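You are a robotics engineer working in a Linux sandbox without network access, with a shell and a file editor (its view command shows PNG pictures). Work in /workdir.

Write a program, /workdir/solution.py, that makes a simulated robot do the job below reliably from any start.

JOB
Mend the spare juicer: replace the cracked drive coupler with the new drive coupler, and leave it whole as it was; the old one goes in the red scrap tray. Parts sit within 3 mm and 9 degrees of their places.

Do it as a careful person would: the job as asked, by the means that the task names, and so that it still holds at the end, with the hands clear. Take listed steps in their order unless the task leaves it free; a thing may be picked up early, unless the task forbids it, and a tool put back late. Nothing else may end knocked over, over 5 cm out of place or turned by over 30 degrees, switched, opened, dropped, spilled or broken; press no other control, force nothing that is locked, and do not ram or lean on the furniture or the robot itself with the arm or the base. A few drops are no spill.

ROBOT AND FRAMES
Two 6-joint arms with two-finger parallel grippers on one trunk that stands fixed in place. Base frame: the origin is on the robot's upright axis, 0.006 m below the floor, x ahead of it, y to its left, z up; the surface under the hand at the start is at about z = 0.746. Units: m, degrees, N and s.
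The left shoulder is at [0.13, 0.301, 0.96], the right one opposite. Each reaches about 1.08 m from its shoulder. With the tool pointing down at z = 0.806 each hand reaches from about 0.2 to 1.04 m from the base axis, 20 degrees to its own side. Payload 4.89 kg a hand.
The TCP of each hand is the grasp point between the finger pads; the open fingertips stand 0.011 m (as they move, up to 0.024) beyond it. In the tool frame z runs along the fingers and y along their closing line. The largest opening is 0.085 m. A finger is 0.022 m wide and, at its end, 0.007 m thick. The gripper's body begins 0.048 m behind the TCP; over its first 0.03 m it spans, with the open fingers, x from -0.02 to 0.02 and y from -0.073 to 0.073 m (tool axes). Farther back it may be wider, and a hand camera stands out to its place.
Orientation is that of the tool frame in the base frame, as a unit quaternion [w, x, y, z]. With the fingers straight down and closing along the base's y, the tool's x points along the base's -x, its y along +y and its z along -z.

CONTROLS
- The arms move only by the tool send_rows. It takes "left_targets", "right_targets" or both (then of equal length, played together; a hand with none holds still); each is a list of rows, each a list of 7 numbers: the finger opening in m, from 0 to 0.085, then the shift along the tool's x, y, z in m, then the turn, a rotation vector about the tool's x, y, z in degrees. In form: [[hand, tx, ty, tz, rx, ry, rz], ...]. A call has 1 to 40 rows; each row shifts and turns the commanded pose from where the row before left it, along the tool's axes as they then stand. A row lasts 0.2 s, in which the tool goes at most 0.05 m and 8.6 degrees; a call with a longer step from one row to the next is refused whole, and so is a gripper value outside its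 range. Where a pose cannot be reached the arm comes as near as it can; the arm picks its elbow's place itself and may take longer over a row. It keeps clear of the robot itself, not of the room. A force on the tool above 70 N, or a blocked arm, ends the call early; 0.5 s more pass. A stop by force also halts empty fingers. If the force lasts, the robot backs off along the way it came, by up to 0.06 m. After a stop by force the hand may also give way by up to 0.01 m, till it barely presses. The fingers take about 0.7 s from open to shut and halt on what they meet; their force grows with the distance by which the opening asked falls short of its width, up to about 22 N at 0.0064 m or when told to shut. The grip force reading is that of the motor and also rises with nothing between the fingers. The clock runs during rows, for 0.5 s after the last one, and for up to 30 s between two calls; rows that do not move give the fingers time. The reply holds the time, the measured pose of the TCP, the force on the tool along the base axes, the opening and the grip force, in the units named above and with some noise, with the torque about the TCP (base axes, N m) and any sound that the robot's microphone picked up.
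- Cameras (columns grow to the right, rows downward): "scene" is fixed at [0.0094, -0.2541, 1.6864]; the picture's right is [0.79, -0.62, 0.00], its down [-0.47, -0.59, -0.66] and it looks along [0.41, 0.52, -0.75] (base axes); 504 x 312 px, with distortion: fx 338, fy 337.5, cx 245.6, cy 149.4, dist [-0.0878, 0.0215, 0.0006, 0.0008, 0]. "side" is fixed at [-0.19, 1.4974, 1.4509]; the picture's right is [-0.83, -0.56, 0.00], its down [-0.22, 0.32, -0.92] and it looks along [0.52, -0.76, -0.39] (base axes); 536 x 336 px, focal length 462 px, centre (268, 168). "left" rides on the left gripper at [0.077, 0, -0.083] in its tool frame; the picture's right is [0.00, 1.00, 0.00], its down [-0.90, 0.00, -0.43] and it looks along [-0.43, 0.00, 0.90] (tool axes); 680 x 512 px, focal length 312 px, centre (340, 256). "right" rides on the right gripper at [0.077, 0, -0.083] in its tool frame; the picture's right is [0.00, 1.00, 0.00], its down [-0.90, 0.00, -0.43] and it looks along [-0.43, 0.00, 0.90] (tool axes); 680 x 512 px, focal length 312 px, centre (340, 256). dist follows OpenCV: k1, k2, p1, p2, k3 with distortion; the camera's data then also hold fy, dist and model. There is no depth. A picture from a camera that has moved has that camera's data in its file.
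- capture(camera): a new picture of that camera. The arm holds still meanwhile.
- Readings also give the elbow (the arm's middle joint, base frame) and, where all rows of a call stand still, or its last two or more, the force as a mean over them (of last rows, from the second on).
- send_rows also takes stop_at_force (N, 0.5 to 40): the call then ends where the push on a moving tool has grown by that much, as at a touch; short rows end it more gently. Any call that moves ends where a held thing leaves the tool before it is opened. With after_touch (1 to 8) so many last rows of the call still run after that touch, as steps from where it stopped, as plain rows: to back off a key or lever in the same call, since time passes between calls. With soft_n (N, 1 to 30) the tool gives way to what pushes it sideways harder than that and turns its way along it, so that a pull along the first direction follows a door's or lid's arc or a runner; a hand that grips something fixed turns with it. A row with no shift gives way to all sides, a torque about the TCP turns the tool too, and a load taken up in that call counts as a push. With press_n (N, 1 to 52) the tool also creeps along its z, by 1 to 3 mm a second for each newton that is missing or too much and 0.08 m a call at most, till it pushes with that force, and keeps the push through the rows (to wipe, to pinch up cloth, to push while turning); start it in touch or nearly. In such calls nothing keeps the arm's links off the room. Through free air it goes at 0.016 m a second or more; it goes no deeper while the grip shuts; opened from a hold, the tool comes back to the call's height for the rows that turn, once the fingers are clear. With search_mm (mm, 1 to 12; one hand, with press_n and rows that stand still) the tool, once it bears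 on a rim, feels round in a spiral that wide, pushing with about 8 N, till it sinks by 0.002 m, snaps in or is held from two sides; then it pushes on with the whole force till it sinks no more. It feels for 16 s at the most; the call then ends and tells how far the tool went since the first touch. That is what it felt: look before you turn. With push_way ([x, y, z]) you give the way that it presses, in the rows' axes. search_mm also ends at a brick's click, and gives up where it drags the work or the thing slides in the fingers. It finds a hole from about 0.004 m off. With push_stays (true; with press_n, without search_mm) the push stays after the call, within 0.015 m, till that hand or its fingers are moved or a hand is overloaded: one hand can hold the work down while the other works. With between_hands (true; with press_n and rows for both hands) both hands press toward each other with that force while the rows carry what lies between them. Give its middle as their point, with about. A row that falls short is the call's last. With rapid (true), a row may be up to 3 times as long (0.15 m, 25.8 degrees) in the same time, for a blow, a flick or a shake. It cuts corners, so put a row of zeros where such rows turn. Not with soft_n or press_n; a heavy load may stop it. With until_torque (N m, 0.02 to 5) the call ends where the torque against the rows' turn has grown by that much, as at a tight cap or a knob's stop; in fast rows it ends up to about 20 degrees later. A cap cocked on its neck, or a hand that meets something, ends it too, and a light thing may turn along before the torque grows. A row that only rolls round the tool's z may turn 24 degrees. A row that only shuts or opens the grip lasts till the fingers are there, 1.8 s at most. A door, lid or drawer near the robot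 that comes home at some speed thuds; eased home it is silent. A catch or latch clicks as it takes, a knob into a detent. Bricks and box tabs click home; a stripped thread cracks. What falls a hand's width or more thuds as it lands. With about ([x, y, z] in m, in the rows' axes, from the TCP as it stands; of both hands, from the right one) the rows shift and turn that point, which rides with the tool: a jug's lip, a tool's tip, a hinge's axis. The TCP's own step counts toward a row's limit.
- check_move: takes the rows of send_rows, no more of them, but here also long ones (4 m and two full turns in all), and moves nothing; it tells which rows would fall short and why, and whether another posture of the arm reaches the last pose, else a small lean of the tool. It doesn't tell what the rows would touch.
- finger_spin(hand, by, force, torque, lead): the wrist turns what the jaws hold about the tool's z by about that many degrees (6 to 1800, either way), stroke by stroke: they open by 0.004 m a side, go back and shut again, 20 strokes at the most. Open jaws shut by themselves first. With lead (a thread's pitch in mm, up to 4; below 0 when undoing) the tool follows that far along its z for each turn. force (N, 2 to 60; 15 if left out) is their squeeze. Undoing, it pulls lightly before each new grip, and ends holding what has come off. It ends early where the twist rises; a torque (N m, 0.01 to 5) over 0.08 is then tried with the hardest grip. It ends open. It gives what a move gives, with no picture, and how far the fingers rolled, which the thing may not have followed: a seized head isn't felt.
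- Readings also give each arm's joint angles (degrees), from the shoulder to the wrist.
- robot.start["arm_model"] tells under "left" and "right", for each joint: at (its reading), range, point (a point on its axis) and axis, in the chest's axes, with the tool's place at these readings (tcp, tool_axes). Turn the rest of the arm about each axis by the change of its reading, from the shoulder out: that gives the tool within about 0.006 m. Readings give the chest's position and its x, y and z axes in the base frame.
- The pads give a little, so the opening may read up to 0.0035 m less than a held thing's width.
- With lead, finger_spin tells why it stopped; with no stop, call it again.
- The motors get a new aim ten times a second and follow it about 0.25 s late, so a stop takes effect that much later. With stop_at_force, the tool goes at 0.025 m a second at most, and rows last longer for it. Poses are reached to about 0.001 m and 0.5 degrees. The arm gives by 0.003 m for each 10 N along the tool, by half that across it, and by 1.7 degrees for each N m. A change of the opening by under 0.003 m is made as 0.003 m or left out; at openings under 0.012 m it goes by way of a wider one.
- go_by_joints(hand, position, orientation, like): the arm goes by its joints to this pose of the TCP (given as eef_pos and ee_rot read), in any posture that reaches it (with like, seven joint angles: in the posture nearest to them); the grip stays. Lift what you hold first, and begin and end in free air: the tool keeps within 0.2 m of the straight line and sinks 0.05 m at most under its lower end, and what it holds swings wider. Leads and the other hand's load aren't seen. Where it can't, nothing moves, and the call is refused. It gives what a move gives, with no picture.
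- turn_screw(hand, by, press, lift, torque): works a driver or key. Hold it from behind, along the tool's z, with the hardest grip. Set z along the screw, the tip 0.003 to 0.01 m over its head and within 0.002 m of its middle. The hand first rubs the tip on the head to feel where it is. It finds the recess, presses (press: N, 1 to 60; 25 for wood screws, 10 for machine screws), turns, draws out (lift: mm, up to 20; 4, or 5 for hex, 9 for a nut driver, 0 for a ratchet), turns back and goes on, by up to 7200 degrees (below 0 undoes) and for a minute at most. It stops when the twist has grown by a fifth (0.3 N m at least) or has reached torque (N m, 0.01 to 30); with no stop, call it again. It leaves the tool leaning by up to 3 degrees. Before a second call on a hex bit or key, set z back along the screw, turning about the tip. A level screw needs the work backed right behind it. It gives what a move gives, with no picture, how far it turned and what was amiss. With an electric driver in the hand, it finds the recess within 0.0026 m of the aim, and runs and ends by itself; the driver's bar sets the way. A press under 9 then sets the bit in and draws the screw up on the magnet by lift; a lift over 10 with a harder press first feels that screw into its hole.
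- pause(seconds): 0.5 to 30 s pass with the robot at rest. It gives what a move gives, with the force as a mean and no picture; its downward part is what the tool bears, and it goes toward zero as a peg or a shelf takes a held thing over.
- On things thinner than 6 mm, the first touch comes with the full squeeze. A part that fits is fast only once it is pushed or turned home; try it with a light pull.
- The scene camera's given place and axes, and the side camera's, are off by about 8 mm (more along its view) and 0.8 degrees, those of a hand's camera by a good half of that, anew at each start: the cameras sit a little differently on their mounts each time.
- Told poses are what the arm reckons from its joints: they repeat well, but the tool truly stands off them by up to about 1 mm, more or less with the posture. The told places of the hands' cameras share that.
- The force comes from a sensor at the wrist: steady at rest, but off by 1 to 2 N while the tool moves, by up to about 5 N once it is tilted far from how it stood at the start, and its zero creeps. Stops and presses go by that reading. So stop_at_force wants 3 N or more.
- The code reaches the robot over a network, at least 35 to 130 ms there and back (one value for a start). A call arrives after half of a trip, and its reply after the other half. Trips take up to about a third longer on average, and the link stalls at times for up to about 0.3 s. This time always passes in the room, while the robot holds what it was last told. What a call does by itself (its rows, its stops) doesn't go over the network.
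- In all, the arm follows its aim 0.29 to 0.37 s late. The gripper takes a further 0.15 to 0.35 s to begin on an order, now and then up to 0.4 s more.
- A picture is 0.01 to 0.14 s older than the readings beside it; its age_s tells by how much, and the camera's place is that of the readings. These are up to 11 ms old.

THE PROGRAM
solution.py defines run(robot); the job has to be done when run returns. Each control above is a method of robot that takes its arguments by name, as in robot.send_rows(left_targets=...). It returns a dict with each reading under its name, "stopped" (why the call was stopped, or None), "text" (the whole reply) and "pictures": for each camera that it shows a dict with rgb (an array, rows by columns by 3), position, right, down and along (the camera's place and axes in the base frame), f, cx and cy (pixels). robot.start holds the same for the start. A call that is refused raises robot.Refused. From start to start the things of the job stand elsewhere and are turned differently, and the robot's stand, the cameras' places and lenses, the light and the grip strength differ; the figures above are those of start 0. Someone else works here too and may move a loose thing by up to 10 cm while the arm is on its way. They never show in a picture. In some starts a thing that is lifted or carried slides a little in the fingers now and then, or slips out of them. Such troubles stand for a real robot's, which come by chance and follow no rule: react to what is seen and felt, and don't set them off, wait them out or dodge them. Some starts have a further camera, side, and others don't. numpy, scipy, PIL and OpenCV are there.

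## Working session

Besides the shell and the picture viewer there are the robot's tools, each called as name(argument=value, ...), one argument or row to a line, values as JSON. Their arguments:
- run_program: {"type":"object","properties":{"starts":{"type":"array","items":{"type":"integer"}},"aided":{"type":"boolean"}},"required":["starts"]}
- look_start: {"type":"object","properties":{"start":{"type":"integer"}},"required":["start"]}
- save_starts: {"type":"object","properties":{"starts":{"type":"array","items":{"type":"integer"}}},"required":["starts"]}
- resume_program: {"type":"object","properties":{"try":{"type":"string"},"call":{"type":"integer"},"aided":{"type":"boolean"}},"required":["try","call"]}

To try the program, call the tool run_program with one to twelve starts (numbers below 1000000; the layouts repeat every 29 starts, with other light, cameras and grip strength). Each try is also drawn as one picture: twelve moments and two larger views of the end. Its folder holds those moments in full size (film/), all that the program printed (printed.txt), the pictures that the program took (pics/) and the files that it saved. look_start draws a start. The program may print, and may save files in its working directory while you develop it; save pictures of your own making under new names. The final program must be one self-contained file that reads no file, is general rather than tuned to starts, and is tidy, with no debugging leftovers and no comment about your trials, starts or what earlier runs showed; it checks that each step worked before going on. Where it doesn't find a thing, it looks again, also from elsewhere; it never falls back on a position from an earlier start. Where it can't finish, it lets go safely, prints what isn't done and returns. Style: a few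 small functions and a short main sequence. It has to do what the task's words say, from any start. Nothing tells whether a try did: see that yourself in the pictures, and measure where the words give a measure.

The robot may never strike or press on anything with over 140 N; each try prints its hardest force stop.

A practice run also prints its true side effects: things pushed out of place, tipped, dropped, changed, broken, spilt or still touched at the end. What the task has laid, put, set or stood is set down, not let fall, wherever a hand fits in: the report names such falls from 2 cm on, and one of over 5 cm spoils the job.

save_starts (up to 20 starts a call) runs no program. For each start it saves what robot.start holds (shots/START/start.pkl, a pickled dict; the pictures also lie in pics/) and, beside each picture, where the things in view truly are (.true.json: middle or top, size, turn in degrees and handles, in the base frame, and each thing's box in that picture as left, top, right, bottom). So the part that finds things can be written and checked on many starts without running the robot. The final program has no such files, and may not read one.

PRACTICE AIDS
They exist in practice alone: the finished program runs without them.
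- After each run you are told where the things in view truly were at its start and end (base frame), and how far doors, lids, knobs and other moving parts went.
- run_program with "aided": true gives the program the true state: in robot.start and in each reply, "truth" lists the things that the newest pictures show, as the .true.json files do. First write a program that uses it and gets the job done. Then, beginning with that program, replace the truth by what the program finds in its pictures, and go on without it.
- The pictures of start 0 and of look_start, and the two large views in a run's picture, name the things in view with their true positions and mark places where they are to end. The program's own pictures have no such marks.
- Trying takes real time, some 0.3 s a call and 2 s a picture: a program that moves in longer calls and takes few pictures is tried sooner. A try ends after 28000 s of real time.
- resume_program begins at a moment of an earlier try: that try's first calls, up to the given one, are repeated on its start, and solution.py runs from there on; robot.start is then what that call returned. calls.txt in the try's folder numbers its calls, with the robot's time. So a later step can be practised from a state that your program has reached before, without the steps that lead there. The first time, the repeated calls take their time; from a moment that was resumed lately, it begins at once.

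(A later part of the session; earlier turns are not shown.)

```bash
cd /workdir && wc -l src/*.py solution.py && cat src/a_geo.py src/b_shape.py src/c_parts.py
```

```text
    69 src/a_geo.py
    53 src/b_shape.py
    20 src/c_parts.py
   231 src/d_view.py
    87 src/e_table.py
    96 src/f_arm.py
   407 src/g_job.py
    51 src/z_debug.py
  1033 solution.py
  2047 total
"""Mend the spare juicer: take it apart, swap the drive coupler and build it up again."""
from collections import namedtuple
from contextlib import suppress
from itertools import chain, product

import cv2
import numpy as np
from numpy.linalg import inv, norm
from scipy import ndimage
from scipy.optimize import least_squares
from scipy.spatial.transform import Rotation


class Failed(Exception):
    """The job cannot go on."""


class Missed(Exception):
    """A step did not work and may be tried again."""


# ---------------------------------------------------------------- poses (4 x 4; metres, degrees)

def shift(x=0.0, y=0.0, z=0.0):
    pose = np.eye(4)
    pose[:3, 3] = x, y, z
    return pose


def turn(x=0.0, y=0.0, z=0.0):
    pose = np.eye(4)
    pose[:3, :3] = cv2.Rodrigues(np.radians([x, y, z]))[0]
    return pose


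def apply(pose, points):
    return points @ pose[:3, :3].T + pose[:3, 3]


def unit(vectors):
    return vectors / (norm(vectors, axis=-1, keepdims=True) + 1e-12)


def wrap(angle, period=360):
    return (angle + period / 2) % period - period / 2


def heading(vector):
    return np.degrees(np.arctan2(vector[1], vector[0]))


def tilt(pose):
    return np.degrees(np.arccos(np.clip(pose[2, 2], -1, 1)))


def split(pose):
    """A pose as x, y, z, its lean about the base's x and y, and its yaw."""
    lean = tilt(pose) * unit(np.array([-pose[1, 2], pose[0, 2]]))
    return np.r_[pose[:3, 3], lean, heading((turn(*-lean) @ pose)[:, 0])]


def join(values):
    return shift(*values[:3]) @ turn(*values[3:5]) @ turn(z=values[5])


def yaw(pose):
    return split(pose)[5]


# ---------------------------------------------------------------- what the parts look like

class Shape:
    """A turned profile (radius, height) plus blocks (x, x, y, y, z, z), given in mm; x points to the spout."""

    def __init__(self, profile, blocks=()):
        self.profile = np.array(profile) / 1000
        self.blocks = np.reshape(blocks, (-1, 3, 2)) / 1000
        self.hull = np.vstack([self.profile, self.profile[1] * (1, 0), self.blocks[:, ::2, 1]])
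        self.radius, self.height = self.hull.max(0)
        section = cv2.fillPoly(np.zeros((256, 256), np.uint8), [np.int32(self.profile * 2000 + (0, 8))], 1)
        self.section = cv2.erode(section, np.ones((3, 3))) > 0
        self.straight = list(self.block_edges())

    def circles(self, eye):
        """Sharp bends of the profile show all round, soft ones only on the outline."""
        sides = unit(np.diff(self.profile, axis=0))
        for (r, z), below, above in zip(self.profile[1:], sides, sides[1:]):
            a = np.linspace(0, 2 * np.pi, int(20 + 1000 * r), endpoint=False)
            sight = np.c_[z - eye[2] + 0 * a, eye[0] * np.cos(a) + eye[1] * np.sin(a) - r]
            shows = (below @ above < 0.7) | ((sight @ below) * (sight @ above) < 0)
            yield np.c_[r * np.cos(a), r * np.sin(a), z + 0 * a, -np.sin(a), np.cos(a), 0 * a][shows]

    def block_edges(self):
        for block in self.blocks:
            for a, b in product(np.array(list(product(*block))), repeat=2):
                if np.count_nonzero(b - a) == 1 and (b - a).sum() > 0.005:
                    points = np.linspace(a, b, int(norm(b - a) / 0.0025) + 2)[1:-1]
                    yield np.c_[points, 0 * points + unit(b - a)]

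    def outlines(self, eye):
        for a, b in zip(self.profile, self.profile[1:]):
            if b[1] - a[1] > 0.004:
                r, z = np.linspace(a, b, int(norm(b - a) / 0.0025) + 2)[1:-1].T
                slope = (b[0] - a[0]) / (b[1] - a[1])
                cos = (r + slope * (eye[2] - z)) / norm(eye[:2])
                for side in (-1, 1):
                    angle = np.arctan2(eye[1], eye[0]) + side * np.arccos(np.clip(cos, -1, 1))
                    c, s = np.cos(angle), np.sin(angle)
                    yield np.c_[r * c, r * s, z, slope * c, slope * s, 1 + 0 * z][abs(cos) < 0.9]

    def edges(self, eye):
        """Points and directions of the edges that may show from the eye."""
        return np.hsplit(np.concatenate([*self.straight, *self.circles(eye), *self.outlines(eye)]), 2)

    def holds(self, points):
        x, y, z = np.moveaxis(points, -1, 0)
        inside = self.section[tuple(np.clip([z * 2000 + 8, np.hypot(x, y) * 2000], 0, 255).astype(int))]
        for block in self.blocks:
            inside |= ((points > block[:, 0] + 0.0002) & (points < block[:, 1] - 0.0002)).all(-1)
        return inside


@SHAPES@

# seat: height of its foot on the juicer; guide: the part that centres it; twist: the angle it may be off
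# and still go in; sure: how well its edges have to match; pinch: radius and height at which the pads
# take it; width: what they take; gap: their opening on the way there.
Part = namedtuple('Part', 'seat guide twist colour sure pinch width gap')
PARTS = {
    'old': Part(0.0936, 'base', 3, 'warm', 0.42, (0, 0.037), 0.015, 0.036),
    'new': Part(0.0936, 'base', 3, 'blue', 0.42, (0, 0.037), 0.015, 0.036),
    'bowl': Part(0.0936, 'base', 1.3, 'warm', 0.52, (0.0638, 0.037), 0.005, 0.03),
    'strainer': Part(0.1321, 'bowl', 1, 'light', 0.52, (0.0584, 0.031), 0.004, 0.028),
    'cone': Part(0.1376, 'new', 8, 'light', 0.32, (0, 0.016), 0.05, 0.075),
    'cover': Part(0.1505, 'strainer', 1, 'light', 0.38, (0, 0.064), 0.024, 0.05),
}
LOOSE = ['bowl', 'strainer', 'cone', 'cover']
WHOLE = ['base', 'old'] + LOOSE
COUPLERS = ['old', 'new']
LABELS = {'base': 'juicer', 'old': 'cracked coupler', 'new': 'new coupler', **{name: name for name in LOOSE}}
```

```bash
cd /workdir && cat src/d_view.py src/e_table.py
```

```text
# ---------------------------------------------------------------- seeing

CELL = 0.005
GRID = np.dstack(np.mgrid[0.1:1.35:CELL, -0.6:1.1:CELL])
NO_OFFSET = np.zeros((1, 3))


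def fingertip(opening):
    """How far the fingertips stand beyond the TCP."""
    return np.interp(opening, [0, 0.03, 0.05, 0.07, 0.085], [0.024, 0.0235, 0.0205, 0.016, 0.011])


def offsets(span, step, heights=(0,)):
    steps = np.arange(-span, span + step / 2, step)
    return np.array(list(product(steps, steps, heights)))


def sample(image, pixels):
    return cv2.remap(image, np.float32(pixels), None, cv2.INTER_LINEAR)


def depth_in(cells):
    """How far each cell lies inside a region of the grid."""
    return ndimage.distance_transform_edt(cells) * CELL


class View:
    """A picture of the left hand's camera."""

    def __init__(self, picture, hand, opening):
        self.told = shift(*picture['position'])
        self.told[:3, :3] = np.transpose([picture['right'], picture['down'], picture['along']])
        self.focal, self.centre = picture['f'], np.array([picture['cx'], picture['cy']]) - 0.5
        self.hand, self.opening = hand, opening
        rgb = np.float32(picture['rgb'])
        self.tone = cv2.GaussianBlur(np.sqrt(rgb + 20), (0, 0), 0.8)
        self.log = np.log(cv2.GaussianBlur(rgb, (0, 0), 1.2) + 12)
        grey = (np.ptp(self.log, axis=2) < 0.35) & (rgb.mean(2) > 35)
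        self.log -= np.percentile(self.log[grey].mean(1), 25)
        slope = (cv2.Sobel(self.tone, -1, 1, 0) + 1j * cv2.Sobel(self.tone, -1, 0, 1)) / 8
        doubled = (slope ** 2).sum(2)
        doubled /= abs(doubled) + 0.15
        self.grain = {blur: cv2.GaussianBlur(np.dstack([doubled.real, doubled.imag]), (0, 0), blur) for blur in (0.5, 2)}

    def in_fingers(self, points):
        x, y, z = np.moveaxis(apply(inv(self.hand), points), -1, 0)
        back, out = z + fingertip(self.opening), abs(y) - self.opening / 2
        return ((back > -0.002) & (abs(x) < 0.013 + 0.15 * back) & (out < 0.011 + 0.7 * back)
                & (out > -0.001 - np.maximum(back - 0.045, 0)))

    def nearest_edges(self, pixels, normals, reach):
        """Offset along each normal to the likeliest edge of the picture, and its weight."""
        steps = np.arange(-reach - 1.5, reach + 1.6, 0.5)
        line = sample(self.tone, pixels[:, None] + steps[:, None] * normals[:, None])
        slope = norm(line[:, 2:] - line[:, :-2], axis=2)
        before, peak, after = slope[:, :-2], slope[:, 1:-1], slope[:, 2:]
        offset = steps[2:-2] + 0.25 * (after - before) / (abs(2 * peak - before - after) + 1e-6)
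        weight = (peak > before) * (peak >= after) * peak ** 2 / (peak ** 2 + 0.3)
        best = np.arange(len(pixels)), (weight * np.exp(-(steps[2:-2] / reach) ** 2)).argmax(1)
        return offset[best], weight[best]


class Scene:
    """Where the parts are thought to be, how big they are and how the camera sits on its mount."""

    def __init__(self):
        self.poses, self.scale, self.mount = {}, 1.04, np.eye(4)

    def middle(self, name):
        return apply(self.poses[name], np.array([0, 0, SHAPES[name].height * self.scale / 2]))

    def span(self, name, pose):
        """Lowest and highest z of a part in this pose."""
        r, z = SHAPES[name].hull.T * self.scale
        z, r = pose[2, 3] + z * pose[2, 2], r * norm(pose[:2, 2])
        return min(z - r), max(z + r)

    def rest(self, name, pose, floor):
        return shift(z=floor - self.span(name, pose)[0]) @ pose

    def place(self, names, pose):
        """Give the first part this pose; the others go with it."""
        motion = pose @ inv(self.poses.setdefault(names[0], pose))
        self.poses.update({name: motion @ self.poses[name] for name in names})

    def project(self, view, points):
        local = apply(inv(view.told @ self.mount), points)
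        return view.centre + view.focal * local[..., :2] / np.maximum(local[..., 2:], 0.001)

    def in_view(self, view, points):
        """Which points lie in the picture and not behind a finger."""
        eye = (view.told @ self.mount)[:3, 3]
        seen = (abs(self.project(view, points) - view.centre) < view.centre - 6).all(-1)
        rays = points[seen][:, None] - eye
        ways = np.minimum(np.arange(0.06, 0.16, 0.007)[:, None] / norm(rays, axis=2, keepdims=True), 1)
        seen[seen] = ~view.in_fingers(eye + rays * ways).any(1)
        return seen

    def visible(self, view, points, owner):
        """Which points of a part are hidden by nothing; the cover is clear."""
        eye = (view.told @ self.mount)[:3, 3]
        seen = self.in_view(view, points)
        for name, pose in self.poses.items():
            if (name == owner or name != 'cover') and norm((pose - self.poses[owner])[:2, 3]) < 0.15:
                start, end = (apply(inv(pose), p) / self.scale for p in (points[seen, None], eye))
                seen[seen] = ~SHAPES[name].holds(start + unit(end - start) * np.arange(0.0015, 0.13, 0.002)[:, None]).any(1)
        return seen

    def edges(self, view, names):
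        """The visible edges of these parts, each as two close points in the base frame."""
        found = []
        for name in names:
            pose = self.poses[name]
            points, along = SHAPES[name].edges((inv(pose) @ view.told @ self.mount)[:3, 3] / self.scale)
            pairs = apply(pose, np.stack([points, points + 0.001 * along]) * self.scale)
            found.append(pairs[:, self.visible(view, pairs[0], name)])
        return np.concatenate(found, 1)

    def trace(self, view, edges):
        """Pixels and normals of edges in the picture."""
        pixels, ahead = self.project(view, edges)
        return pixels, unit(ahead - pixels)[..., ::-1] * (1, -1)

    def match(self, views, names, shifts=NO_OFFSET, blur=0.5, doubt=20):
        """How well the parts' edges agree with the pictures (up to 1), for each shift; doubt favours many edges."""
        total, count = np.zeros(len(shifts)), doubt
        for view in views:
            edges = self.edges(view, names)
            if edges.size:
                pixels, normals = self.trace(view, edges[:, None] + shifts[:, None])
                grain = sample(view.grain[blur], pixels)
                u, v = np.moveaxis(normals, -1, 0)
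                total += (grain[..., 0] * (u * u - v * v) + grain[..., 1] * 2 * u * v).sum(1)
                count += edges.shape[1]
        return total / count

    def rank(self, views, names, guesses, shifts):
        """Each guessed pose at its best shift, the likeliest first."""
        found = []
        for guess in guesses:
            self.place(names, guess)
            scores = self.match(views, names, shifts, blur=2)
            found.append((scores.max(), shift(*shifts[scores.argmax()]) @ guess))
        return [pose for _, pose in sorted(found, key=lambda pair: -pair[0])]

    def fit(self, views, names, freedom, reaches=(5, 3, 2, 2)):
        """Move the parts as one until their edges lie on those of the pictures; tell how well they do.

        freedom holds the expected errors of x, y, z and of the turns about the part's axes; then,
        for a calibration, those of the scale and of the camera's mount.
        """
        freedom = np.r_[freedom, np.zeros(13 - len(freedom))]
        poses, scale, mount = dict(self.poses), self.scale, self.mount
        pivot = poses[names[0]] @ shift(z=SHAPES[names[0]].height / 2)
        freedom[5] *= len(SHAPES[names[0]].blocks) > 0

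        def adopt(guess):
            change = np.zeros(13)
            change[freedom > 0] = guess * freedom[freedom > 0]
            grow = np.diag([1 + change[6]] * 3 + [1])
            motion = shift(*change[:3]) @ pivot @ turn(*change[3:6]) @ grow @ inv(pivot)
            self.poses.update({name: motion @ poses[name] @ inv(grow) for name in names})
            self.scale, self.mount = scale * grow[0, 0], mount @ shift(*change[7:10]) @ turn(*change[10:])
            return motion

        def errors(guess):
            motion = adopt(guess)
            misses = [weight * np.arcsinh(2 * ((self.project(view, apply(motion, points)) - seen) * normals).sum(1))
                      for view, points, seen, normals, weight in pairs]
            return np.concatenate([*misses, 2 * guess])

        guess = np.zeros(np.count_nonzero(freedom))
        for reach in reaches:
            back, pairs = inv(adopt(guess)), []
            for view in views:
                edges = self.edges(view, names)
                if edges.size:
                    pixels, normals = self.trace(view, edges)
                    offset, weight = view.nearest_edges(pixels, normals, reach)
                    pairs.append((view, apply(back, edges[0]), pixels + offset[:, None] * normals, normals, weight))
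            guess = least_squares(errors, guess, max_nfev=8).x
        adopt(guess)
        return self.match(views, names)[0]

    def choose(self, views, names, guesses, freedom):
        """Fit the parts from each of these poses and keep the best; tell how good that is."""
        found = [(0, self.poses.get(names[0], shift()))]
        for guess in guesses:
            self.place(names, guess)
            found.append((self.fit(views, names, freedom), self.poses[names[0]]))
        score, pose = max(found, key=lambda pair: pair[0])
        self.place(names, pose)
        if names == ['bowl']:
            self.find_spout(views)
            score = self.fit(views, names, freedom)
        return score

    def calibrate(self, near, far):
        """From pictures of the whole juicer: its pose and size, and the camera's place on its mount."""
        rough, names = self.poses['strainer'], ['strainer', 'cover', 'bowl']
        rows, values = [np.diag([0, 0, 0, 0.2, 0.2, 0.2, 0.04])], [np.zeros(7)]
        self.assemble(rough)
        for view in near:
            guesses = [shift(z=z) @ rough for z in np.arange(-0.04, 0.041, 0.004)]
            self.choose([view], names, self.rank([view], names, guesses, offsets(0.036, 0.002))[:3], [0.01] * 3)
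            seen = self.poses['strainer'][:3, 3]
            rows.append(np.c_[np.eye(3), -view.told[:3, :3], view.told[:3, 3] - seen])
            values.append(seen)
        answer = np.linalg.lstsq(np.vstack(rows), np.concatenate(values), rcond=None)[0]
        self.mount, self.scale = shift(*answer[3:6]), self.scale * (1 + answer[6])
        self.assemble(shift(*answer[:3]))
        freedom = [0.01] * 3 + [0, 0, 5, 0.03] + [0.01] * 3 + [0.6] * 3
        self.fit(near + far, WHOLE, freedom)
        self.find_spout(near)
        self.assemble(shift(*self.poses['strainer'][:3, 3]) @ turn(z=yaw(self.poses['bowl'])))
        return self.fit(near + far, WHOLE, freedom) > 0.42 and 0.88 < self.scale < 1.2

    def find_spout(self, views):
        """Turn the bowl to where the pictures show its spout, if they do."""
        guesses, scores = [self.poses['bowl'] @ turn(z=angle) for angle in range(360)], []
        for guess in guesses:
            self.poses['bowl'] = guess
            scores.append(self.match(views, ['bowl'], doubt=1000)[0])
        self.poses['bowl'] = guesses[np.argmax(scores) if max(scores) > scores[0] + 0.008 else 0]

    def assemble(self, strainer):
        """The whole juicer round a strainer in this pose."""
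        base = strainer @ shift(z=-PARTS['strainer'].seat * self.scale)
        self.poses = {'base': base, **{name: base @ shift(z=PARTS[name].seat * self.scale) for name in WHOLE[1:]}}


class Table(Scene):
    """The scene with the table top: what is bare, what stands tall on it and where the tray is."""

    def __init__(self):
        super().__init__()
        self.level, self.white, self.tray = 0.746, np.zeros(3), None
        self.top, self.bare, self.tall = (np.full(GRID.shape[:2], value) for value in (True, False, False))

    def flat(self, view, image, height=0.0):
        """An image laid out on the grid at this height over the table; nan where the view doesn't reach."""
        points = np.dstack([GRID, np.full(GRID.shape[:2], self.level + height)])
        cells = sample(image, self.project(view, points))
        cells[~self.in_view(view, points) | (unit(view.told[:3, 3] - points)[..., 2] < 0.5)] = np.nan
        return cells

    def coloured(self, logs, colour):
        r, g, b = np.moveaxis(logs - self.white, -1, 0)
        return {'light': (b + g > 1) & (r - b < 0.35), 'blue': b - r > 0.3, 'warm': (r - b > 0.3) & (g - b > 0.1),
                'red': (r - g > 0.15) & (g - b < r - g)}[colour]

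    def mostly(self, logs, colour):
        """The cells that have this colour in most of the views that show them."""
        return self.coloured(logs, colour).sum(0) > np.isfinite(logs[..., 0]).sum(0) / 2

    def chart(self, views):
        """Tell the bare table by its being smooth and of the colour that surrounds the juicer."""
        self.level, apart = self.poses['base'][2, 3], norm(GRID - self.poses['base'][:2, 3], axis=2)
        ring, cells = abs(apart - 0.13) < 0.03, []
        for view in views:
            slope = np.hypot(cv2.Sobel(view.log, -1, 1, 0), cv2.Sobel(view.log, -1, 0, 1)).max(2) / 8
            image = np.dstack([view.log, cv2.dilate(slope, None)])
            cells.append(self.flat(view, image))
            cells[-1][self.behind(view, 'base') | self.behind(view, 'strainer')] = np.nan
        logs, slopes = np.array(cells)[..., :3], np.array(cells)[..., 3]
        hues = logs - logs.mean(3, keepdims=True)
        self.white = np.nanmedian(hues[:, ring], axis=(0, 1))
        plain = np.zeros_like(ring)
        for like in (norm(hues - self.white, axis=3) < 0.13) & (slopes < 0.06) & (logs.mean(3) < 0.5):
            like = ndimage.binary_opening(like, iterations=2)
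            plain |= ndimage.binary_propagation(depth_in(like) > 0.06, mask=like)
        labels = ndimage.label(plain)[0]
        self.bare = labels == np.bincount(labels[ring & plain], minlength=1).argmax()
        hull = cv2.convexHull(cv2.findNonZero(np.uint8(self.bare)))
        self.top = cv2.fillConvexPoly(np.uint8(self.bare), hull, 1) > 0
        taken = ~self.bare & (apart > 0.1) & (self.top | self.mostly(logs, 'light') & (depth_in(~self.top) < 0.15))
        broad = depth_in(depth_in(~taken) < 0.015) > 0.075
        self.tall = (depth_in(~broad) < 0.095) & ~self.bare & (apart > 0.1)

    def behind(self, view, name):
        """The cells that a ball round this part hides from the view."""
        eye, points = view.told[:3, 3], np.dstack([GRID, np.full(GRID.shape[:2], self.level)])
        return norm(np.cross(unit(points - eye), self.middle(name) - eye), axis=2) < 1.3 * SHAPES[name].radius * self.scale

    def find_tray(self, view):
        """The tray is a red rectangle on the table."""
        red = self.coloured(self.flat(view, view.log, 0.02), 'red') & self.top
        red = ndimage.binary_opening(ndimage.binary_fill_holes(red), iterations=2)
        for outline in cv2.findContours(np.uint8(red), cv2.RETR_EXTERNAL, cv2.CHAIN_APPROX_NONE)[0]:
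            middle, sides, _ = cv2.minAreaRect(outline)
            middle = GRID[0, 0] + np.flip(middle) * CELL
            if (0.075 < min(sides) * CELL and max(sides) * CELL < 0.2 and norm(middle - self.middle('bowl')[:2]) > 0.11
                    and cv2.contourArea(outline) > 0.8 * np.prod(sides)):
                self.tray, self.tall = middle, self.tall & (norm(GRID - middle, axis=2) > 0.13)
                return True
        return False

    def obstacles(self, but=None):
        """Upright cylinders (x, y, radius, top) round all that stands on the table."""
        found = [(0, 0, 9, self.level)] + [(*cell, 0.01, self.level + 0.31) for cell in GRID[::4, ::4][self.tall[::4, ::4]]]
        if self.tray is not None:
            found.append((*self.tray, 0.095, self.level + 0.035))
        for name, pose in self.poses.items():
            if name != but:
                found.append((*self.middle(name)[:2], SHAPES[name].radius * self.scale, self.span(name, pose)[1]))
        return np.array(found)

    def likely(self, views, names, postures, colour, height):
        """Poses in which the parts may be, the likeliest first, wherever the table shows their colour."""
        votes = self.mostly(np.array([self.flat(view, view.log, height) for view in views]), colour)
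        votes = ndimage.binary_erosion(votes) & self.top & ~self.tall
        for name in set(self.poses) - set(names):
            votes &= norm(GRID - self.middle(name)[:2], axis=2) > SHAPES[name].radius
        tiles = np.unique(np.round(GRID[votes] / 0.06), axis=0) * 0.06
        poses = self.rank(views, names, [shift(*tile) @ pose for tile in tiles for pose in postures], offsets(0.036, 0.004))
        return [pose for pose in poses if norm(GRID[votes] - pose[:2, 3], axis=1).min() < 0.03]
```

```bash
cd /workdir && cat src/f_arm.py; cat src/z_debug.py; cat build.py; cat rep.py
```

```text
# ---------------------------------------------------------------- moving

OPEN = 0.085
FLIP = np.diag([1.0, -1, -1, 1])


class Arm:
    """One arm. In its hand's frame z points from the TCP to the wrist, and x to the camera."""

    def __init__(self, robot, side):
        self.robot, self.side, self.reply, self.grip = robot, side, robot.start, OPEN
        self.shoulder = np.add(robot.start['chest position'], robot.start['arm_model'][side]['point'][0])

    def read(self, name):
        return np.array(self.reply[f'{self.side}_{name}'])

    def hand(self):
        pose = shift(*self.read('eef_pos'))
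        pose[:3, :3] = Rotation.from_quat(np.roll(self.read('ee_rot'), -1)).as_matrix()
        return pose @ FLIP

    def facing(self, point):
        """The upright hand at this point, its camera toward the shoulder."""
        return shift(*point) @ turn(z=heading(self.shoulder[:2] - point[:2]))

    def limbs(self, hand):
        """Balls (x, y, z, radius) round the arm with its hand there, and by how much that overtaxes it."""
        outward, wrist = np.sign(self.shoulder[1]), hand[:3, 3] + 0.242 * hand[:3, 2]
        out = norm((wrist - self.shoulder)[:2])
        aside = np.degrees(np.arcsin(min(1, 0.134 / out)))
        left = turn(z=heading(wrist - self.shoulder) + outward * aside)[:3, 1]
        back = unit(np.cross(hand[:3, 2], left))
        reach = wrist + 0.1 * back + outward * 0.134 * left - self.shoulder
        forearm = unit(np.sqrt(max(0, 0.667 - reach @ reach)) * np.cross(unit(reach), left) - reach)
        balls = [(*wrist, 0.06), (*(wrist + 0.1 * back), 0.06)]
        balls += [(*(self.shoulder + reach + way * forearm), 0.06) for way in (0, 0.08, 0.16)]
        half, tip = self.grip / 2, fingertip(self.grip)
        for x, y, z, r in [(0, half + 0.003, 0.012 - tip, 0.012), (0, half + 0.014, 0.022, 0.018), (0, 0.048, 0.062, 0.026),
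                           (0, 0, 0.115, 0.045), (0, 0, 0.175, 0.045), (0.08, 0, 0.093, 0.025)]:
            balls += [(*apply(hand, np.array([x, side, z])), r) for side in {y, -y}]
        excess = [norm(reach) - 0.805, 0.145 - norm(reach), 0.24 - out, -0.95 - back @ hand[:3, 0]]
        return np.array(balls), np.maximum(excess, 0).sum()

    def between(self, start, goal, step):
        """Poses from start to goal, in a swing round the shoulder that keeps the wrist within its range."""
        ends = []
        for pose in (start, goal):
            bearing = heading(pose[:3, 3] - self.shoulder) + 180
            ends.append(np.r_[split(turn(z=-bearing) @ shift(*-self.shoulder) @ pose), bearing])
        change = ends[1] - ends[0]
        length = np.hypot(norm(change[:3]), min(ends[0][0], ends[1][0]) * np.radians(change[6]))
        count = int(max(length / step, (norm(change[3:5]) + abs(change[5] + change[6]) + 0.5 * abs(change[6])) / 7.5)) + 1
        return [shift(*self.shoulder) @ turn(z=way[6]) @ join(way) for way in np.linspace(*ends, count + 1)[1:]]

    def send(self, steps, **options):
        """Play rows; tell why they were stopped, if they were."""
        rows = [[float(value) for value in (self.grip, *step)] for step in steps]
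        for first in range(0, len(rows), 40):
            self.reply = self.robot.send_rows(**{f'{self.side}_targets': rows[first:first + 40]}, **options)
            if self.reply['stopped']:
                break
        return self.reply['stopped']

    def follow(self, goals, step, **options):
        path = [self.hand()]
        for goal in goals:
            path += self.between(path[-1], goal, step)
        moves = [inv(a @ FLIP) @ b @ FLIP for a, b in zip(path, path[1:] + [path[-1]])] + [np.eye(4)]
        return self.send([[*m[:3, 3], *Rotation.from_matrix(m[:3, :3]).as_rotvec(degrees=True)] for m in moves], **options)

    def move(self, *goals, step=0.04):
        """Go through free air and make sure of arriving."""
        for path, tolerance in ((goals, 0.002), (goals[-1:], 0.004), (goals[-1:], 0.008)):
            if self.follow(path, step):
                raise Missed(self.reply['stopped'])
            miss = norm((self.hand() - goals[-1])[:3, 3])
            if miss < tolerance:
                return
            if miss > 0.03:
                break
        raise Missed(f'the {self.side} arm fell short')

    def feel(self, goal, force=4):
        """Go slowly toward goal, up to the first touch."""
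        return self.follow([goal], 0.004, stop_at_force=force)

    def press(self, force, seconds, **options):
        """Push straight down with this force."""
        down = -(self.hand() @ FLIP)[2, :3]
        self.send(np.zeros((5 * seconds, 6)), press_n=force, push_way=down.tolist(), **options)

    def fingers(self, opening):
        self.grip = opening
        self.send(np.zeros((1, 6)))




# ---- debug harness (practice builds only)
import pickle, time, traceback
np.set_printoptions(precision=1, suppress=True, linewidth=220)
_OUT = open('out.txt', 'w'); _LOG = []; _TT = {}; _M = []
_N = dict(cover='juicer cover', cone='reamer cone', strainer='pulp strainer', bowl='juicer bowl', old='cracked drive coupler', new='new drive coupler', base='spare juicer')
def _say(*a): print('%3.0f c%d' % (max(_M[0].left.reply['time'], _M[0].right.reply['time']), _M[1]), *a, file=_OUT, flush=True)
def _v(p): return split(p) * [1e3, 1e3, 1e3, 1, 1, 1]
def _err(k):
    tb = _M[0].table
    if _N[k] not in _TT or k not in tb.poses: return ''
    t = _TT[_N[k]]; h = dict(cover=.0712, cone=.0543, strainer=.0333, bowl=.0543, old=.0635, new=.0635, base=.1142)[k]
    c = apply(tb.poses[k], np.array([.0145 if k == 'bowl' else 0, 0, h / 2]) * tb.scale)
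    return 'ERR %s %s yaw %.1f tilt %.1f/%d' % (k, 1e3 * (c - t['centre']), wrap(yaw(tb.poses[k]) - t['yaw'] + 90, 360 if k in ('bowl', 'base') else 90), tilt(tb.poses[k]), t['tilt'])
def _wrap(cls, name, after=None, before=None):
    f = getattr(cls, name)
    def g(self, *a, **k):
        if before: before(self, a, k)
        r = f(self, *a, **k)
        if after: after(self, a, k, r)
        return r
    setattr(cls, name, g)
for _n in ('locate', 'pick', 'park', 'scrap', 'seat', 'search', 'recover', 'steady', 'confirm'):
    _wrap(Mender, _n, before=lambda s, a, k, n=_n: _say('>', n, a[:1] or s.held))
_wrap(Mender, 'release', before=lambda s, a, k: s.held == 'new' and _say('   felt press [%.1f]' % (1e3 * ((s.left.hand() @ s.in_hand)[2, 3] - s.table.level - .0936 * s.table.scale))))
_wrap(Mender, 'best', lambda s, a, k, r: (lambda t: t > 0 and _say('   TROUBLE %.0f' % (1e3 * t)))(s.trouble(s.left, [r], *a[1:])[0]))
TRIES = 4
_wrap(Mender, '__init__', lambda s, a, k, r: _M.extend([s, 0]))
_wrap(Mender, 'recognise', lambda s, a, k, r: _say('   rec', r, _err(a[1][0])))
_wrap(Scene, 'choose', lambda s, a, k, r: _say('   fit p%d' % (len(_LOG) - 1), '+'.join(a[1]), '%.2f' % r, _v(s.poses[a[1][0]]), _err(a[1][0])))
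_wrap(Scene, 'calibrate', lambda s, a, k, r: _say('calib %.3f' % s.scale, _v(s.mount)))
_wrap(Mender, 'check_hold', lambda s, a, k, r: _say('   hold', _v(s.in_hand)))
_wrap(Table, 'find_tray', lambda s, a, k, r: _say('   tray', r, s.tray if s.tray is None else s.tray * 1e3, _TT.get('red scrap tray', {}).get('centre')))
_wrap(Arm, 'feel', lambda s, a, k, r: _say('   felt', s.side, 1e3 * (s.hand() - a[0])[:3, 3]))
_wrap(Arm, 'send', lambda s, a, k, r: _say('     ', s.side[0], len(a[0]), _v(s.hand()), 'F', s.read('force'), 'o %.1f' % (1e3 * s.read('opening')), s.read('grip_force'), (r or '')[:80],
      [l for l in s.reply['text'].split('\n') if not l.startswith(('left', 'right', 'time', 'chest', 'stopped'))] or ''))
class _Spy:
    def __init__(s, robot): s.r, s.start, s.Refused = robot, robot.start, robot.Refused
    def send_rows(s, **k): _M[1] += 1; return s.r.send_rows(**k)
    def capture(s, **k):
        _M[1] += 1; r = s.r.capture(**k); _TT.update({t['name']: t for t in r.get('truth') or []}); m = _M[0]
        p = dict(r['pictures']['left']); p.pop('rgb')
        _LOG.append(dict(pic=p, hand=m.left.hand(), opening=m.left.read('opening'), truth=dict(_TT), poses=dict(m.table.poses), scale=m.table.scale, mount=m.table.mount, held=m.held, in_hand=m.in_hand, stack=list(m.stack)))
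        return r
_run = run
def run(robot):
    try: _run(_Spy(robot))
    except Exception: print(traceback.format_exc()[-600:])
    finally:
        _say('cpu', time.process_time()); pickle.dump((_LOG, vars(_M[0].table)), open('log.pkl', 'wb'))
import glob,sys,dims,textwrap
def fmt(rows): return '['+', '.join('('+',\0'.join('%g'%round(float(v),1) for v in r)+')' for r in rows)+']'
def shape(v,head,ind,tail):
    out=textwrap.fill(head+'Shape('+fmt(v[0])+(',' if v[1] else ')'+tail),118,subsequent_indent=' '*(len(head)+7))
    if v[1]: out+='\n'+textwrap.fill(' '*(len(head)+6)+fmt(v[1])+')'+tail,118,subsequent_indent=' '*(len(head)+7))
    return out.replace('\0',' ')
def source(debug):
    sp=dims.specs(dims.D)
    sh=shape(sp['old'],'COUPLER = ',0,'')+"\nSHAPES = {\n    'old': COUPLER,\n    'new': COUPLER,\n"+'\n'.join(shape(v,"    '%s': "%k,4,',') for k,v in sp.items() if k not in('old','new'))+'\n}'
    return ''.join(open(f).read() for f in sorted(glob.glob('/workdir/src/*.py')) if debug or 'z_' not in f).replace('@SHAPES@',sh)
if __name__=='__main__':
    s=source('clean' not in sys.argv)+''.join(open(f).read() for f in sys.argv[1:] if f.endswith('.py')); compile(s,'solution.py','exec'); open('/workdir/solution.py','w').write(s); print(s.count('\n'),'lines')
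import sys,re,glob
for d in sorted(glob.glob(f'runs/{sys.argv[1]}_*'),key=lambda d:int(d.split('start')[1].split('_')[0])):
    L=open(d+'/out.txt').read().split('\n'); o=[]; seat=None; run=[]
    def flush():
        global run
        if run: o.append(' '.join(run) if len(run)<4 else '%s..(%d)..%s'%(run[0],len(run),run[-1]))
        run=[]
    for i,l in enumerate(L):
        m=re.search(r'> (\w+) \(?\'?(\w+)',l)
        if m:
            flush(); seat=m[1]=='seat'
            if seat: o.append('|'+m[2][:3])
            if m[1] in('recover','search') and int(l.split()[1][1:])>20 and i<len(L)-8: o.append('<%s %s %s>'%(m[1][:3],m[2][:3],l.split()[1]))
        if seat and 'felt' in l: run.append(l.replace(']',' ').replace('[',' ').split()[-1])
        if 'TROUBLE' in l and int(l.split()[-1])>3: o.append('T'+l.split()[-1])
        if 'DROP' in l: o.append(l[l.index('DROP'):])
        if "['" in l and not any(l[l.index("['"):] in x for x in o): o.append(l.split()[1]+l[l.index("['"):])
    last={}
    for l in L:
        m=re.search(r'fit p\d+ (\w+)\S* (\S+) .*ERR \w+ \[(.*)\] yaw (\S+) tilt (\S+)',l)
        if m: last[m[1]]='%s:%s/%.1f'%(m[1][:3],m[2][1:],max(abs(float(v)) for v in m[3].split()))
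    print((d[14:]+' '+' '.join(o))[:420],'#',' '.join(last.values()) if len(sys.argv)>2 else '')
```

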